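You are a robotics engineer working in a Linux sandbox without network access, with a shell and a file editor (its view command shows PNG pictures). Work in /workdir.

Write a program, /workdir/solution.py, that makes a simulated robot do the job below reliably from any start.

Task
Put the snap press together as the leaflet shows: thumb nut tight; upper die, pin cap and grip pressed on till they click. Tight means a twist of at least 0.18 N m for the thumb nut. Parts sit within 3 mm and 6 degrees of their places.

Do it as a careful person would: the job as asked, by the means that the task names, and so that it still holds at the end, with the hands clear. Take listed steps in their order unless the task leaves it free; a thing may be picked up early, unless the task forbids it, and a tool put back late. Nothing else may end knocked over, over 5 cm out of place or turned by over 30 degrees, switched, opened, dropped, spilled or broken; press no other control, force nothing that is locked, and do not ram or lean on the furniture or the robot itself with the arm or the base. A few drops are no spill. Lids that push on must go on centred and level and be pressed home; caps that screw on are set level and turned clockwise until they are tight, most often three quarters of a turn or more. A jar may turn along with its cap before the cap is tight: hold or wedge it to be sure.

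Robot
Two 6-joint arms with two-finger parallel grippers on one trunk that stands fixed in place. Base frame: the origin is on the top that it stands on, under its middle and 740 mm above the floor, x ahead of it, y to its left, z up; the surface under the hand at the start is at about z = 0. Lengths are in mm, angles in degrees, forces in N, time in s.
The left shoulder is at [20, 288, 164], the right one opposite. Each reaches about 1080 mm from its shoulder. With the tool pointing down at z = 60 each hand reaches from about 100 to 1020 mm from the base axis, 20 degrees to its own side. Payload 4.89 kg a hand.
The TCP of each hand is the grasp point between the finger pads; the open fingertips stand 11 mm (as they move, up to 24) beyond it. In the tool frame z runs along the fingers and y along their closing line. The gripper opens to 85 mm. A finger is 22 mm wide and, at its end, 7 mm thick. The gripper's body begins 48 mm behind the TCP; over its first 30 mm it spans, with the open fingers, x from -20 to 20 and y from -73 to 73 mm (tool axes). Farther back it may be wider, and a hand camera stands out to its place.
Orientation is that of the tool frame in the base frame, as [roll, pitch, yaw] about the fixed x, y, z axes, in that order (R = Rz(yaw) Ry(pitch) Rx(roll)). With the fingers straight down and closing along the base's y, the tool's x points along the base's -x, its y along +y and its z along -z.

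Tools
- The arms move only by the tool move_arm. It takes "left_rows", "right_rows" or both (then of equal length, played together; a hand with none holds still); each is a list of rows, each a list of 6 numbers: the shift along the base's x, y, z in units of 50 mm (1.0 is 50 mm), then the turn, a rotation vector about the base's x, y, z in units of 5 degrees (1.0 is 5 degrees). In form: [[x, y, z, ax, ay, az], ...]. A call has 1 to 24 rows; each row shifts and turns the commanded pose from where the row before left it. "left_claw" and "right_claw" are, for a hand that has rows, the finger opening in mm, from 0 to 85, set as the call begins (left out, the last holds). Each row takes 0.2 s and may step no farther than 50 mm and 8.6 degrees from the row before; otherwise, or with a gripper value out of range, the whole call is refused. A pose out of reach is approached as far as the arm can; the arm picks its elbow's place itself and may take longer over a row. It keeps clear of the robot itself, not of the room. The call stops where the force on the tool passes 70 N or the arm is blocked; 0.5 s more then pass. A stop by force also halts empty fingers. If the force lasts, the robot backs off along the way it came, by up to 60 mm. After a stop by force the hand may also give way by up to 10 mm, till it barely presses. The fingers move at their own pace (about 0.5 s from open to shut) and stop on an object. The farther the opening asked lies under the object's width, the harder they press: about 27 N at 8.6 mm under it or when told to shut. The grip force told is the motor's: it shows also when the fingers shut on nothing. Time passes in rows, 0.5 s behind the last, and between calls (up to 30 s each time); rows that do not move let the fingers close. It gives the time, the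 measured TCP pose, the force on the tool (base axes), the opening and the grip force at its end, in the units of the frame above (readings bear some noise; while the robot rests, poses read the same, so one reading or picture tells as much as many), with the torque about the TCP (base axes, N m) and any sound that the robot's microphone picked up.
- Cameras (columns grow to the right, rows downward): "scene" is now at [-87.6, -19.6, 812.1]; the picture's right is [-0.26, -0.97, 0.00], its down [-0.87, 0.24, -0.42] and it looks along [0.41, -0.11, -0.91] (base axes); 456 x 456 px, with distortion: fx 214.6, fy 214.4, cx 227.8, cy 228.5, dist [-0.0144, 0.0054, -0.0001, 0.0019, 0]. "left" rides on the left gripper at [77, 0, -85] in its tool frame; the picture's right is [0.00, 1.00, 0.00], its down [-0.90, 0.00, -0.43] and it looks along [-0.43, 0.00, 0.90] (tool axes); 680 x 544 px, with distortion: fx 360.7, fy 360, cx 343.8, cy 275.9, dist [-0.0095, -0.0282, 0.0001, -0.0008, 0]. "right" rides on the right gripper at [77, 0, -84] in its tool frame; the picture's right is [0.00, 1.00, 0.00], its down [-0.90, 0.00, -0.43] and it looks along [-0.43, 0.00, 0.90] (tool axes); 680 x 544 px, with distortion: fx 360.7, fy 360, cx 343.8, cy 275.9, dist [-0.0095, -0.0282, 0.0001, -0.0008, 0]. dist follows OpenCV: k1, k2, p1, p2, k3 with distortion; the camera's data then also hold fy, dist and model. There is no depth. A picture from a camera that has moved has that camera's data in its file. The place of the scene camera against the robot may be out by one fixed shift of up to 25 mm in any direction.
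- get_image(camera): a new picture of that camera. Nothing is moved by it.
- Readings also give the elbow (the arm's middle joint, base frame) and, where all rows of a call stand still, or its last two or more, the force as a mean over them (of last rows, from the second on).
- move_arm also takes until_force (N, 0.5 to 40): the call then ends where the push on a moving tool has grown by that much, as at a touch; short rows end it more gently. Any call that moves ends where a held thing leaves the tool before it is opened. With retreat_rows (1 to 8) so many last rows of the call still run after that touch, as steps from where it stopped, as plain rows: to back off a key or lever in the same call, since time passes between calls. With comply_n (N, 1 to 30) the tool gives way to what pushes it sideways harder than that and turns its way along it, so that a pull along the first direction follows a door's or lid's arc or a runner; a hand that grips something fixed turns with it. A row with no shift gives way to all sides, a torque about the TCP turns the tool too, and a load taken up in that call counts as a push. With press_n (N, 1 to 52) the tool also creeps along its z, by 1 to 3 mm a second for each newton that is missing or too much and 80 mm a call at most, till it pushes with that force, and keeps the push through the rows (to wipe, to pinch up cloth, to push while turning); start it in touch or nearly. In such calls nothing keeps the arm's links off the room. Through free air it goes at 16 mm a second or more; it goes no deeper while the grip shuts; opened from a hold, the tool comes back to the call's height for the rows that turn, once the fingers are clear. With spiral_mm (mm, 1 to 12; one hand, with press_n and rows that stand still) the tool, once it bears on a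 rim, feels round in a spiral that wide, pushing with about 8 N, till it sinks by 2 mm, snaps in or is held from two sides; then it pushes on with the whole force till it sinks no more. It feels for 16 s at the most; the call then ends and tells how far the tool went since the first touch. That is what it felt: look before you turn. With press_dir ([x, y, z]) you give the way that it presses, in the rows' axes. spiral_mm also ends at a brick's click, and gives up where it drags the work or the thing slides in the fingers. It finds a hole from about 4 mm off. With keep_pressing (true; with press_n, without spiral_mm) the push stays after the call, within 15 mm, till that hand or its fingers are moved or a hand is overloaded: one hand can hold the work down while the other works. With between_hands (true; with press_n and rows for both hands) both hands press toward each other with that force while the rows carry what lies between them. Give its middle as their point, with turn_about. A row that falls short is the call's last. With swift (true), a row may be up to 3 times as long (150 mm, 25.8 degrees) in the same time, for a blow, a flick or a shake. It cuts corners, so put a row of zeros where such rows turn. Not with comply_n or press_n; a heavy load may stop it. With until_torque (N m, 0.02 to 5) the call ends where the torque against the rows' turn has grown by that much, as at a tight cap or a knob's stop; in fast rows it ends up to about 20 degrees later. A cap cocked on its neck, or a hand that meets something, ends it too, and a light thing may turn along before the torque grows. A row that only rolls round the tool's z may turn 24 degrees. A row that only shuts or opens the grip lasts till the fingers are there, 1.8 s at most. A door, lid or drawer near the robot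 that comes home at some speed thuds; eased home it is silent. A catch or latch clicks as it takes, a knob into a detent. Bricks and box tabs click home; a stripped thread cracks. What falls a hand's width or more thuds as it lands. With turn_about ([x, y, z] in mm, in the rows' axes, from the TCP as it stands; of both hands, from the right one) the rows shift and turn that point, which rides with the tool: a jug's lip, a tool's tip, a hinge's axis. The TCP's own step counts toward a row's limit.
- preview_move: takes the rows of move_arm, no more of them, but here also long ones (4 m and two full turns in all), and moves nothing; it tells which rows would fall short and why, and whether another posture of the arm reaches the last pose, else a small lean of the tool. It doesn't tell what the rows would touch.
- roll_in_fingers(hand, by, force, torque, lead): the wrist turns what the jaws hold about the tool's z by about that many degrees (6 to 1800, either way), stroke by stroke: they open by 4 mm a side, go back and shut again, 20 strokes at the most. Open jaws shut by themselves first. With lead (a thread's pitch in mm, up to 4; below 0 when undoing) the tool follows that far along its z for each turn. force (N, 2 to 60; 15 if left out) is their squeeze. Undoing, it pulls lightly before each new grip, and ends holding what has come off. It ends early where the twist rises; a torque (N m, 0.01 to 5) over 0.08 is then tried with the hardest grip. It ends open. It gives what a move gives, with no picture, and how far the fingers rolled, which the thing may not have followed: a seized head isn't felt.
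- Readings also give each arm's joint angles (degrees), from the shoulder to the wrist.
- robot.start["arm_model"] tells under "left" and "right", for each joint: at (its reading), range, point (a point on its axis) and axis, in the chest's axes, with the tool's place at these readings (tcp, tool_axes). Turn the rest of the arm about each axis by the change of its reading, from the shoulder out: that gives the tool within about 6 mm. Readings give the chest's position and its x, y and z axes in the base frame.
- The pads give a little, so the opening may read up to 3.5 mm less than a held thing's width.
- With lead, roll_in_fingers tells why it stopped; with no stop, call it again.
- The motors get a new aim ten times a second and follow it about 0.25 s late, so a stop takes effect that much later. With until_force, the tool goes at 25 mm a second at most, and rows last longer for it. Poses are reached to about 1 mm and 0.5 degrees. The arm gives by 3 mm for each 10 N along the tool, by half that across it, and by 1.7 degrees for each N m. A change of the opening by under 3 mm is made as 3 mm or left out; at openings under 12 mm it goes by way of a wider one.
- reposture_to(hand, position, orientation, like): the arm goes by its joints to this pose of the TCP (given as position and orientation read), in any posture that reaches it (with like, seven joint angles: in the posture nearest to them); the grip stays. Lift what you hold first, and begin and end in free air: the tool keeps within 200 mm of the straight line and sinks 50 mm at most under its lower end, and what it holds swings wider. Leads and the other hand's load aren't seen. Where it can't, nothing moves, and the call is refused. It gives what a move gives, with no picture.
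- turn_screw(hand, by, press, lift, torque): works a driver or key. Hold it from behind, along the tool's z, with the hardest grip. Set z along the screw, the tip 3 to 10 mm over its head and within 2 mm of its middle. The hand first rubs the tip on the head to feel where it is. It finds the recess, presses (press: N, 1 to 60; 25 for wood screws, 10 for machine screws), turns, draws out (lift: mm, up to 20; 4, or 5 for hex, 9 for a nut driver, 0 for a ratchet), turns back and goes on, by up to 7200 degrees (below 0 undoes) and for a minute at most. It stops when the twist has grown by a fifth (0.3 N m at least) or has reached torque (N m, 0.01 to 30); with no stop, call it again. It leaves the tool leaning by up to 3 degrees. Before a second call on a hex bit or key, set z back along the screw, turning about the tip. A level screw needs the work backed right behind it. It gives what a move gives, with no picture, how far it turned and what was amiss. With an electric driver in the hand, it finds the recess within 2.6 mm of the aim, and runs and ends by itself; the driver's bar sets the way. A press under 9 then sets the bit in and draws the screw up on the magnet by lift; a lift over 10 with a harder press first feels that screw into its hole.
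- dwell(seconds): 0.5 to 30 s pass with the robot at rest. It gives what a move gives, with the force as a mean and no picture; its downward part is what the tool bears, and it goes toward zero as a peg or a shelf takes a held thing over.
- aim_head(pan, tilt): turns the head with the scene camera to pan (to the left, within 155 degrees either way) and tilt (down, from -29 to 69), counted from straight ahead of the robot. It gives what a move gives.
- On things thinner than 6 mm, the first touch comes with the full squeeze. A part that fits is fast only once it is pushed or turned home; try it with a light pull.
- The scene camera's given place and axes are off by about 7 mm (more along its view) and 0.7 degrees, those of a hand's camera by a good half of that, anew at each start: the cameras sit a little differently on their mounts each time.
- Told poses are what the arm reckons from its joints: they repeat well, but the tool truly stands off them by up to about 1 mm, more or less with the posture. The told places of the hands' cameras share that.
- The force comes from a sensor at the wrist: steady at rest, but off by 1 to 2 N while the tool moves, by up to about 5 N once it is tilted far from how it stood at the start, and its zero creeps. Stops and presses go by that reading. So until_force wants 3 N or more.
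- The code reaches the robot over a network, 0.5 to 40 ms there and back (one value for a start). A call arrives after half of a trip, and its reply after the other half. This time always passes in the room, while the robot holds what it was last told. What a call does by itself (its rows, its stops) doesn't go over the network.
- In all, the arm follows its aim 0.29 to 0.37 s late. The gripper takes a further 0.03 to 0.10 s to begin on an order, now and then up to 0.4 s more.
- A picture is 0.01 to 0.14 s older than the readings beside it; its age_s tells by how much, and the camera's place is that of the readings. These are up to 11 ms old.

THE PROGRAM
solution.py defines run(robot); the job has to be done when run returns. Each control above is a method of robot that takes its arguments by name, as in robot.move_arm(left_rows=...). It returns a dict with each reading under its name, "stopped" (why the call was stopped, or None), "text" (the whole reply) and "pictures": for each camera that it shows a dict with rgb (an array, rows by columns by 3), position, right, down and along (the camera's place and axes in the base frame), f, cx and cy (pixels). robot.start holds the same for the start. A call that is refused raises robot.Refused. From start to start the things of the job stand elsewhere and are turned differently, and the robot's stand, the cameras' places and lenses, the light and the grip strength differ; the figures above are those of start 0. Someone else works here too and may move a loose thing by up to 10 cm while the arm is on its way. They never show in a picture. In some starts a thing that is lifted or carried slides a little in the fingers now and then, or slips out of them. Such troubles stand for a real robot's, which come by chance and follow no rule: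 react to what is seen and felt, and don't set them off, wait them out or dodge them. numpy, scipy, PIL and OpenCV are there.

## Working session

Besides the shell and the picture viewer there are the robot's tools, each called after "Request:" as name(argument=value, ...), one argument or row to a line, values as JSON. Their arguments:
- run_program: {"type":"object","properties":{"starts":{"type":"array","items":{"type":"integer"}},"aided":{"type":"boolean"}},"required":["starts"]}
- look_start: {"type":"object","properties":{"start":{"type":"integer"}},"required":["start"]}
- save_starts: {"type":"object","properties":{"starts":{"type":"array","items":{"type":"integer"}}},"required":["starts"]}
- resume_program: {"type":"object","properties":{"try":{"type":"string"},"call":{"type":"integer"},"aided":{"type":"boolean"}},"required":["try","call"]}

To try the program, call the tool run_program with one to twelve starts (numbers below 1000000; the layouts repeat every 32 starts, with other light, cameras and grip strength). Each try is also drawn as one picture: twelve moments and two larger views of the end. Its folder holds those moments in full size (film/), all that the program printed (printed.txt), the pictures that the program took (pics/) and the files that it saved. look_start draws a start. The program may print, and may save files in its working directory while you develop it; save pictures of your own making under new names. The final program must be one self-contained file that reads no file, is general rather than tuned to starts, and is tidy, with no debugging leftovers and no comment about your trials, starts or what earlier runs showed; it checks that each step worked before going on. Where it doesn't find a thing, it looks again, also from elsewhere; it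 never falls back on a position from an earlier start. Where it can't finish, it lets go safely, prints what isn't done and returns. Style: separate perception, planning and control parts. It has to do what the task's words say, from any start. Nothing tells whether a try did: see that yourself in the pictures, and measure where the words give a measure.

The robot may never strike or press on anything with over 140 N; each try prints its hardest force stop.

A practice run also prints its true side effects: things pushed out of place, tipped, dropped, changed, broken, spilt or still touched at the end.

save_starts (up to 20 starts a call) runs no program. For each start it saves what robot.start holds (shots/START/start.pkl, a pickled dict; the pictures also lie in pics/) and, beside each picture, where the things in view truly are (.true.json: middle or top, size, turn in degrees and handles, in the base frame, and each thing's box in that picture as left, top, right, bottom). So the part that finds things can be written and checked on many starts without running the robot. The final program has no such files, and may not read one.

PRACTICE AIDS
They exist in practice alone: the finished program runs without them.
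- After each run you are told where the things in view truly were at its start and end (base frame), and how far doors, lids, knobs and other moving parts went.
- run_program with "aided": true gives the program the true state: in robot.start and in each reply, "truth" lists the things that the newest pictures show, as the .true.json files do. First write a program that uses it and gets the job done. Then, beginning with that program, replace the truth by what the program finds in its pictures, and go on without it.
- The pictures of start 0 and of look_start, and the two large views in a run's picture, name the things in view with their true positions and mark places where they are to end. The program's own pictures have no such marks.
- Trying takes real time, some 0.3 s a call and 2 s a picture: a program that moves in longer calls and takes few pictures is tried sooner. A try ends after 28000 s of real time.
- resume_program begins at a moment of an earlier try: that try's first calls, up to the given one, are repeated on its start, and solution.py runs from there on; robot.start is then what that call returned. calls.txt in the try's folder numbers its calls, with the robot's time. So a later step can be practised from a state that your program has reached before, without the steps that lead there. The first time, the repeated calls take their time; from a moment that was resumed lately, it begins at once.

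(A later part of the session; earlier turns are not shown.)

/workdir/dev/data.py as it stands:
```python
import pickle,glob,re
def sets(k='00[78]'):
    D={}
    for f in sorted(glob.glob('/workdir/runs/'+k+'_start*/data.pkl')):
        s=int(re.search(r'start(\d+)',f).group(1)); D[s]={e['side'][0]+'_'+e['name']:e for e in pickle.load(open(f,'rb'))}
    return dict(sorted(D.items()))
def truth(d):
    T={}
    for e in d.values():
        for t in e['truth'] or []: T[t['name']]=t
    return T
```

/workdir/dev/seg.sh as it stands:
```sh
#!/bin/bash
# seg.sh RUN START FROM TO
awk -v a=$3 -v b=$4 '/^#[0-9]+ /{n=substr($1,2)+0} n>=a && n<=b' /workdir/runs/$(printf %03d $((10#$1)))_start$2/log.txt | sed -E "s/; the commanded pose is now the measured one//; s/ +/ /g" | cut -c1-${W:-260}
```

```bash
cd /workdir; W=200 dev/seg.sh 44 99 40 330 | grep -v "== state" | head -60; echo; W=200 dev/seg.sh 44 117 40 330 | grep -v "== state" | head -70
```

```text
#54 t50 calib 0.58 press c[329.88 41.98 106.65] ax[-0. -0. 1.] err[-0.12 11.98 8.65] tilt 0 [ 0.24 -0.13 2.13 -0.41 -0.18 -0. ] [-0.64 -0.89 0.15 0.03 0.06 -0.48]
#54 t50 search 0.71 leaflet c[ 544.36 -215.23 131.41] ax[0. 0. 1.] err[-24.64 0.77 -1.59] tilt 0 3s
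#54 t50 search 0.72 small board c[329.71 275.53 14.85] ax[-0. 0. 1.] err[-0.29 0.53 -0.15] tilt 0 6s
#54 t50 search 0.65 lever board c[ 331.76 -254.98 14.85] ax[ 0. -0. 1.] err[-0.24 1.02 -0.15] tilt 0 9s
#54 t50 search 0.45 edge guide c[481.42 350.05 3.62] ax[-0.13 0.01 0.99] err[112.42 597.05 -20.38] tilt 25 14s
#54 t50 search 0.64 lever grip c[ 373.02 -365.16 19.28] ax[-0.84 0.54 0.06] err[0.02 1.84 0.28] tilt 87 11s
#54 t50 search 0.67 guide bushing c[219.15 359.22 18.26] ax[-0. -0. 1.] err[ 0.15 0.22 -0.74] tilt 0 7s
#54 t50 search 0.73 thumb nut c[332.7 262.4 16.47] ax[ 0. -0. 1.] err[-0.3 0.4 0.47] tilt 0 8s
#54 t50 search 0.66 pin cap c[ 270.49 -241.28 15.44] ax[-0. -0. 1.] err[0.49 1.72 0.44] tilt 0 11s
#54 t50 search 0.64 return spring c[344.67 197.33 21.77] ax[-0. -0. 1.] err[-0.33 0.33 0.77] tilt 0 7s
#62 t88 search 0.42 edge guide c[481.36 348.81 0.5 ] ax[-0.12 -0. 0.99] err[112.36 595.81 -23.5 ] tilt 25 6s
#70 t100 search 0.42 edge guide c[481.39 348.96 -0.36] ax[-0.13 -0. 0.99] err[112.39 595.96 -24.36] tilt 25 7s
#70 t100 search 0.27 edge guide c[500. 349.97 2.99] ax[0.1 0.04 0.99] err[131. 596.97 -21.01] tilt 25 21s
#78 t137 search 0.29 edge guide c[498.63 350.56 1.47] ax[0.18 0.06 0.98] err[129.63 597.56 -22.53] tilt 25 6s
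#100 t165 search 0.32 edge guide c[497.66 348.43 4.38] ax[-0.11 0. 0.99] err[128.66 595.43 -19.62] tilt 25 10s
#108 t183 search 0.39 edge guide c[481.17 351.15 0.01] ax[0.04 0. 1. ] err[112.17 598.15 -23.99] tilt 25 7s
#116 t196 search 0.43 edge guide c[479.36 351.88 6.14] ax[-0.16 -0.03 0.99] err[110.36 598.88 -17.86] tilt 25 6s
#124 t210 search 0.30 edge guide c[351.44 554.55 3.15] ax[0.16 0.01 0.99] err[-17.56 801.55 -20.85] tilt 25 6s
#132 t222 search 0.25 edge guide c[344.19 558.85 54.46] ax[-0.07 -0.02 -1. ] err[-24.81 805.85 30.46] tilt 25 6s
#154 t249 search 0.46 edge guide c[481.45 350.11 2.05] ax[0.02 0.01 1. ] err[112.45 597.11 -21.95] tilt 25 22s
#162 t279 search 0.42 edge guide c[481.43 349.11 -0.16] ax[-0.13 -0. 0.99] err[112.43 596.11 -24.16] tilt 25 7s
#170 t292 search 0.42 edge guide c[481.4 349.03 -0.01] ax[-0.14 -0. 0.99] err[112.4 596.03 -24.01] tilt 25 6s
#178 t305 search 0.26 edge guide c[348.3 548.46 19.17] ax[ 0.09 -0.03 1. ] err[-20.7 795.46 -4.83] tilt 25 7s
#186 t320 search 0.41 edge guide c[ 538.44 -436.13 46.01] ax[-0.06 0.44 0.89] err[ 169.44 -189.13 22.01] tilt 25 2s
#195 t331 search 0.14 edge guide c[ 582.55 -511.92 170.82] ax[0.28 0.83 0.49] err[ 213.55 -264.92 146.82] tilt 25 4s
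#195 t331 TROUBLE edge guide : the edge guide is not to be found @ ['step', 'mount', 'fetch', 'locate'] l:[347.8 547.5 137.4] h-74 t10 camdn o85.2 F[ 0.1 0.3 -0.1] r:[ 510.3 -428.9 162.5] h-16 t25 cam
#203 t343 press [0.67] [329.91 29.88 0.48 0.03 0. -0.06] [330.0, 30.0, 98.0]
#211 t349 search 0.42 edge guide c[481.63 349.11 -0.07] ax[-0.14 -0. 0.99] err[112.63 596.11 -24.07] tilt 25 5s
#219 t361 search 0.41 edge guide c[481.34 348.96 -0.54] ax[-0.14 -0. 0.99] err[112.34 595.96 -24.54] tilt 25 5s
#219 t361 search 0.27 edge guide c[498.28 348.61 11.76] ax[0.13 0.13 0.98] err[129.28 595.61 -12.24] tilt 25 19s
#227 t390 search 0.31 edge guide c[499.6 346.36 6.86] ax[0.19 0.05 0.98] err[130.6 593.36 -17.14] tilt 25 7s
#235 t405 search 0.27 edge guide c[498.9 346.4 4.97] ax[0.22 0.07 0.97] err[129.9 593.4 -19.03] tilt 25 8s
#257 t434 search 0.32 edge guide c[495.93 347.29 6.56] ax[-0.13 0.03 0.99] err[126.93 594.29 -17.44] tilt 25 11s
#265 t453 search 0.29 edge guide c[500.37 348.86 4.32] ax[-0.14 0.06 0.99] err[131.37 595.86 -19.68] tilt 25 8s
#273 t470 search 0.25 edge guide c[349.56 554.13 16.41] ax[ 0.12 -0.13 0.98] err[-19.44 801.13 -7.59] tilt 25 7s
#296 t498 search 0.46 edge guide c[481.55 349.96 2.14] ax[0.02 0.01 1. ] err[112.55 596.96 -21.86] tilt 25 19s
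#304 t525 search 0.41 edge guide c[481.52 349.16 -1.23] ax[-0.13 -0. 0.99] err[112.52 596.16 -25.23] tilt 25 3s
#312 t535 search 0.42 edge guide c[481.31 348.83 -0.15] ax[-0.15 -0. 0.99] err[112.31 595.83 -24.15] tilt 25 3s
#320 t548 search 0.27 edge guide c[350.08 543.32 13.51] ax[0.13 0.01 0.99] err[-18.92 790.32 -10.49] tilt 25 3s
#329 t558 search 0.25 edge guide c[294.39 516.44 15.62] ax[-0.18 0.72 -0.67] err[-74.61 763.44 -8.38] tilt 25 3s
#329 t558 TROUBLE edge guide : the edge guide is not to be found @ ['step', 'mount', 'fetch', 'locate'] l:[400. 488. 65.3] h165 t55 camup o85.2 F[-2.4 -2.1 -0.3] r:[361.6 3.2 251.6] h140 t20 camdn o85

#50 t50 calib 0.56 press c[ 329.34 -108.23 106.65] ax[ 0. -0. 1.] err[-0.66 11.77 8.65] tilt 0 [-7.61 0.28 4.23 0.33 0.32 0.64] [ 0.81 1.59 -1.29 -0.15 0.08 0.1 ]
#50 t50 search 0.66 leaflet c[ 574.28 -361.86 131.41] ax[0. 0. 1.] err[-23.72 0.14 -1.59] tilt 0 3s
#50 t50 search 0.69 small board c[334.19 123.56 14.85] ax[-0. 0. 1.] err[-0.81 -0.44 -0.15] tilt 0 6s
#50 t50 search 0.57 lever board c[ 337.64 -383.84 14.85] ax[ 0. -0. 1.] err[-1.36 1.16 -0.15] tilt 0 10s
#50 t50 search 0.74 edge guide c[ 338.54 -389.17 20.82] ax[-0.01 -0.02 1. ] err[-1.46 0.83 -8.18] tilt 0 15s
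#50 t50 search 0.67 lever grip c[ 309.45 -508.53 17.63] ax[0.4 0.9 0.19] err[-1.55 1.47 0.63] tilt 80 14s
#50 t50 search 0.68 guide bushing c[226.85 236.6 18.13] ax[-0. -0. 1.] err[-1.15 -0.4 -0.87] tilt 0 7s
#50 t50 search 0.32 thumb nut c[351.1 333.89 8.83] ax[ 0. -0. 1.] err[ 50.1 118.89 -3.17] tilt 46 9s
#50 t50 search 0.63 pin cap c[ 299.34 -399.33 14.08] ax[-0. -0. 1.] err[-0.66 0.67 -0.92] tilt 0 9s
#50 t50 search 0.59 return spring c[429.51 229.95 9.39] ax[ 0.43 0.9 -0.01] err[-1.49 -0.05 -0.61] tilt 90 8s
#58 t88 search 0.69 edge guide c[ 339.36 -387.43 20.11] ax[-0.02 0.01 1. ] err[-0.64 2.57 -8.89] tilt 0 7s
#58 t88 plan right w4 to seat tip r7.0 h20.4 pick h95 t30 camdn 5s
#64 t108 follow 0.65 d[ 0.22 -0.06 0.33] edge guide c[ 339.57 -387.48 20.44] ax[-0.02 0. 1. ] err[-0.43 2.52 -8.56] tilt 0
#70 t116 follow 0.57 d[-0.28 0.05 0.05] edge guide c[ 339.29 -387.44 20.49] ax[-0.02 0. 1. ] err[-0.71 1.56 -7.51] tilt 0
#76 t125 picked edge guide opening 4.0 cpu 1s
#91 t153 press [0.52, 0.63, 0.64] [ 329.59 -119.7 0.37 -0.07 0.04 0.21] [330.0, -120.0, 98.0]
#91 t153 gauge 0.65 h-0 t30 camdn views 3 d[ 1.4 -0.06 -0.88] r[ 0.08 -0.15 -0.32] slack [0. 0. 0.] [-0.35 0.49 -0.05] [-0.48 0.47 0.61] edge guide c[ 321.92 -114.64 72.36] ax[-0. 0.01 1. ] err[-0.08 
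#93 t160 [move_arm] {'until_force': 6} r:p[ 299.8 -128.1 61.7] F[-1. -0.5 0. ] T[ 0.02 -0.09 0.11] o4.0 g34.5 stop=stopped in row 17 (right hand): ASKED 
#93 t160 slide left 0.08 F[-1. -0.5 0. ] off [ 0.72 -0.23 0.08 -0.24 -0.23 0.2 ]
#99 t166 inspect [0.66, 0.6] off [ 0.36 0.95 -0.27] edge guide c[ 324.77 -113.86 32.63] ax[0. 0. 1.] err[-1.23 0.14 -7.37] tilt 0
#99 t166 DONE edge guide
#118 t191 search 0.40 thumb nut c[ 320.23 -495.67 23.76] ax[-0.53 0.44 -0.73] err[ 19.23 -710.67 11.76] tilt 46 6s
#128 t207 search 0.18 thumb nut c[ 319.08 -495.79 22.82] ax[-0.48 0.46 -0.75] err[ 18.08 -710.79 10.82] tilt 46 0s
#138 t232 search 0.23 thumb nut c[ 530.46 -154.9 20.27] ax[ 0.01 0.94 -0.35] err[ 229.46 -369.9 8.27] tilt 46 1s
#149 t247 search 0.24 thumb nut c[508.36 117.95 19.22] ax[ 0.01 -0.9 -0.43] err[207.36 -97.05 7.22] tilt 46 2s
#172 t274 search 0.37 thumb nut c[ 313.58 -487.72 37.27] ax[-0.73 0.69 0.01] err[ 12.58 -702.72 25.27] tilt 46 12s
#177 t290 PREVIEW right hand would fall short: row 14 (row 14: the arm would meet the robot's body; short by 20.0 mm and 0.0 degrees; no clear posture reaches the last pose from here; it does with the
#178 t290 PREVIEW right hand would fall short: row 14 (row 14: the arm would meet the robot's body; short by 18.0 mm and 8.0 degrees; no clear posture reaches the last pose from here; it does with the
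#179 t290 PREVIEW right hand would fall short: row 17 (row 17: the arm would meet the robot's body; short by 11.0 mm and 0.0 degrees; no clear posture reaches the last pose from here; it does with the
#183 t296 search 0.15 thumb nut c[ 314.11 -486.62 37.13] ax[-0.78 0.63 -0. ] err[ 13.11 -701.62 25.13] tilt 46 1s
#191 t302 search 0.09 thumb nut c[ 307.92 -525.25 32.52] ax[ 0.76 -0.65 -0. ] err[ 6.92 -740.25 20.52] tilt 46 0s
#199 t312 search 0.23 thumb nut c[471.1 129.25 11.88] ax[-0.99 -0.03 -0.15] err[170.1 -85.75 -0.12] tilt 46 2s
#199 t312 TROUBLE thumb nut : the thumb nut is not to be found @ ['step', 'mount', 'fetch', 'locate'] l:[524.4 74.4 53. ] h135 t40 camup o85.1 F[ 0.4 -0.9 -0.7] r:[ 353.5 -478.6 51.1] h-135 t40 camup 
#206 t321 press [0.69] [ 329.23 -119.82 0.14 0.01 -0.01 0.06] [330.0, -120.0, 98.0]
#224 t339 search 0.42 thumb nut c[ 318.66 -491.43 19.13] ax[ 0. -0. 1.] err[ 17.66 -706.43 7.13] tilt 46 5s
#232 t352 search 0.23 thumb nut c[ 319.9 -491.55 15.57] ax[ 0. -0. 1.] err[ 18.9 -706.55 3.57] tilt 46 1s
#241 t367 search 0.21 thumb nut c[ 554.59 -165.64 12.72] ax[-0. -0. -1.] err[ 253.59 -380.64 0.72] tilt 46 2s
#251 t380 search 0.28 thumb nut c[505.06 119.93 14.98] ax[-0.02 -0.94 -0.33] err[204.06 -95.07 2.98] tilt 46 2s
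#275 t411 search 0.39 thumb nut c[ 313.26 -489.47 35.34] ax[-0.67 0.74 -0.01] err[ 12.26 -704.47 23.34] tilt 46 9s
#283 t429 search 0.13 thumb nut c[ 319.15 -486.18 20.26] ax[-0.14 -0.15 0.98] err[ 18.15 -701.18 8.26] tilt 46 1s
#291 t437 search 0.21 thumb nut c[ 301.36 -532.86 15.05] ax[-0.84 0.55 -0.01] err[ 0.36 -747.86 3.05] tilt 46 1s
#299 t444 search 0.34 thumb nut c[471.86 128.49 13.17] ax[-1. 0.02 -0.03] err[170.86 -86.51 1.17] tilt 46 3s
#309 t455 search 0.26 thumb nut c[472.77 129.77 8.79] ax[-0.99 -0.04 -0.11] err[171.77 -85.23 -3.21] tilt 46 2s
#309 t455 TROUBLE thumb nut : the thumb nut is not to be found @ ['step', 'mount', 'fetch', 'locate'] l:[473.3 125.5 98.7] h120 t25 camdn o85.1 F[-0.1 -0.7 -0.5] r:[ 353. -479.5 51.5] h-135 t40 camup 
#316 t466 press [0.66] [ 328.98 -119.76 -0.13 0.02 0. 0.12] [330.0, -120.0, 98.0]
#317 t466 PREVIEW right hand would fall short: row 12 (row 12: the arm would meet the other arm; short by 41.0 mm and 6.0 degrees; no clear posture reaches the last pose from here; it does with the to
#318 t466 PREVIEW right hand would fall short: row 12 (row 12: the arm would meet the other arm; short by 34.0 mm and 6.0 degrees; no clear posture reaches the last pose from here; it does with the to
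#319 t466 PREVIEW right hand would fall short: row 16 (row 16: the arm would meet the other arm; short by 25.0 mm and 6.0 degrees; no clear posture reaches the last pose from here; it does with the to
```

```bash
cd /workdir; ls; wc -l src/*; cat /tmp/t42.py; cat dev/lib.py
```

```text
dev
explore1.py
explore2.py
explore3.py
pics
runs
shots
solution.py
src
start0
tr.py
   375 src/a_geometry.py
   276 src/b_models.py
   545 src/c_perception.py
   459 src/d_planning.py
   164 src/e_control.py
   341 src/f_workshop.py
   430 src/g_job.py
  2590 total
exec(open('/workdir/dev/lib.py').read())
TN={'press':'press frame','small board':'small parts board','leaflet':'press leaflet'}
def stock(run,names=None):
    R=Run(run); st=min(glob.glob(R.dir+'/state*.pkl'),key=lambda f:int(re.findall(r'state(\d+)',f)[0])); n0=int(re.findall(r'state(\d+)',st)[0])
    V=[R.view(n) for n in sorted(R.shots) if n<=n0]; T={}
    for n in sorted(R.shots):
        if n<=n0: T.update(R.truth(n))
    job,shop=shop_of(st); y0=shop.press.pose[1,3]
    known=[t for t in shop.known if t.name in('press','press board','leaflet','small board','lever board') or t.name in NESTED]
    for name in sorted(PARTS,key=lambda n:-MODELS[n].radius):
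        if name in NESTED: continue
        t=time.time(); res=search(Thing(name,MODELS[name],SAME),V,known,((150,490),(y0-500,y0+450),(8,44)),tried=shop.homes(name))
        m,th=res[0]; known.append(th); nxt=[round(x[0],2) for x in varied(res,3,1)[1:]]
        print(run,name,f'{m:.2f}',nxt,'err',th.centre-T[name]['centre'],f"tilt {angle_between(th.pose[:3,2],UP):.0f}/{T[name]['tilt']} {time.time()-t:.0f}s",flush=True)
        if names and name==names: break
if __name__=='__main__':
    for r in sys.argv[2:]: stock(r,sys.argv[1] if sys.argv[1]!='-' else None)
import glob,sys,time,pickle,re,os
sys.path.insert(0,'/workdir/dev')
_src=''.join(open(f).read() for f in sorted(glob.glob('/workdir/src/[a-z]_*.py')))
open('/tmp/all.py','w').write(_src)
exec(compile(_src,'/tmp/all.py','exec'))
from data import *
from PIL import Image
np.set_printoptions(precision=2,suppress=True,linewidth=160)
ALL={**MODELS,'press':PRESS,'press board':PRESS_BOARD,'small board':SMALL_BOARD,'lever board':LEVER_BOARD,'leaflet':LEAFLET}
def mkviews(d):
    cams={'left':Camera(),'right':Camera()}; V={}
    for n,e in d.items():
        v=View(e['picture'],cams[e['side']],[Thing('hand',hand_model(round(e['opening']),False),e['pose'])],Thing('pads',pad_model(e['opening']),e['pose'])); v.tool=e['pose']; v.name=n; v.opening=e['opening']; V[n]=v
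    return cams,V
def rundir(k): return glob.glob(f'/workdir/runs/{k}*')[0]
class Run:
    """shots of a dev run: view(n) and things(n)"""
    def __init__(s,k):
        s.dir=rundir(k); s.shots={e['n']:e for e in pickle.load(open(s.dir+'/shots.pkl','rb'))}
        s.cams={}
        for e in s.shots.values():
            c=s.cams.setdefault(e['side'],Camera()); c.pose=e['cam']; c.cast=e['cast']
        import json
        s.files={}; fs=sorted(glob.glob(s.dir+'/pics/*.png'),key=lambda f:int(os.path.basename(f).split('_')[0]))
        pos={f:np.array(json.load(open(f[:-4]+'.json'))['position']) for f in fs}; last=-1
        for n,e in sorted(s.shots.items()):
            for k in range(last+1,len(fs)):
                if e['side'] in os.path.basename(fs[k]) and np.abs(pos[fs[k]]-e['picture']['position']).max()<.06 and not os.path.basename(fs[k]).startswith('000'): s.files[n]=fs[k]; last=k; break
    def view(s,n):
        e=s.shots[n]; pic=dict(e['picture'],rgb=np.array(Image.open(s.files[n]).convert('RGB')))
        p,o=e['hands'][e['side']]
        v=View(pic,s.cams[e['side']],[Thing(d,hand_model(round(q[1]),d!=e['side']),q[0]) for d,q in e['hands'].items()],Thing('pads',pad_model(o),p)); v.n=n; v.side=e['side']; v.tool=p; return v
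    def things(s,n): return {k:Thing(k,ALL[k],p) for k,p in s.shots[n]['things'].items()}
    def truth(s,n): return {t['name']:t for t in s.shots[n]['truth'] or []}
def six(p): return np.r_[p[:3,3],rotation_vector(p)]
def tile(v,things,others=None,size=300,pad=10,label='',focus=None):
    others=others or Solids(); P=[]
    for t in things: P.append(v.outline(t,Solids.union([others]+[o.solids for o in things if o is not t]))[1])
    uv=np.vstack(P); f=v.project(carry(focus.pose,np.vstack(focus.model.hulls))) if focus else uv
    if not len(f): return np.zeros((size,size,3),np.uint8)
    c=(f.min(0)+f.max(0))/2; S=size/((f.max(0)-f.min(0)).max()+2*pad)
    M=np.array([[S,0,size/2-S*c[0]],[0,S,size/2-S*c[1]]])
    im=cv2.warpAffine((255*np.clip(v.image,0,1)**.75).astype(np.uint8),M,(size,size),flags=cv2.INTER_CUBIC)
    for q in uv:
        x,y=np.round(M[:,:2]@q+M[:,2]).astype(int)
        if 0<x<size and 0<y<size: im[y-1:y+1,x-1:x+1]=(255,0,255)
    cv2.putText(im,label,(3,14),0,.45,(0,255,255)); return im
def sheet(ims,out,cols):
    ims=list(ims)
    while len(ims)%cols: ims.append(np.zeros_like(ims[0]))
    Image.fromarray(np.vstack([np.hstack(ims[i:i+cols]) for i in range(0,len(ims),cols)])).save(out)
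def dsc(P): return f'h{math.degrees(math.atan2(P[1,2],P[0,2])):.0f} t{angle_between(P[:3,2],-UP):.0f} cam{"up" if P[2,0]>=0 else "dn"}'
class FakeHand:
    def __init__(s,side,pose,opening): s.side,s.pose,s.opening,s.load,s.held=side,pose,opening,None,SAME
    def carrying(s,p): return p@inverse(s.held)
def shop_of(path,openings=(85,85)):
    st=pickle.load(open(path,'rb')); s=Workshop.__new__(Workshop)
    s.things={n:Thing(n,ALL[n],p) for n,p in st['things'].items()}; s.clutter=Solids(st['clutter']); vars(s).update(st['shop'])
    s.hands={}
    for (d,q),o in zip(st['hands'].items(),openings):
        h=s.hands[d]=FakeHand(d,q['aim'],o); h.held=q['held']; h.load=s.things.get(q['load'])
        if h.load: h.handle=PARTS[h.load.name].handles[q.get('handle') or 0]; h.opening=h.handle.width
    s.mounted=[n for n in s.mounted if n in PARTS]
    j=Assembly(s); vars(j).update(st['job']); return j,s
def tune(build,params,name,pose,V,known,free=(2,2,0,0,0,0),steps=(.6,.3,.15),rounds=2):
    """coordinate search of model dims on mean fit residual"""
    def score(p):
        t=Thing(name,build(*p),pose)
        for v in V: v.pose=SAME; v.refresh()
        seen=sightings(t,V,known); fit(seen,[(t,free)]+[(v,(.3,.3,.3,.05,.05,.05)) for v in V],(3,2,2))
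        tot=n=0
        for v,_,o in seen:
            _,px,nr=v.outline(t,o)
            if len(px)>3:
                off,q=v.match(t,px,nr,2.5); tot+=(q*np.exp(-(off/.7)**2)).sum(); n+=len(px)
        return tot/n,t
    p=list(params); best,t=score(p)
    for st in steps:
        for k in list(range(len(p)))*rounds:
            for sg in(1,-1):
                q=list(p); q[k]+=sg*st; s,u=score(q)
                if s>best: best,p,t=s,q,u; break
    print(name,np.round(p,2),round(best,3),six(t.pose)); return t
```

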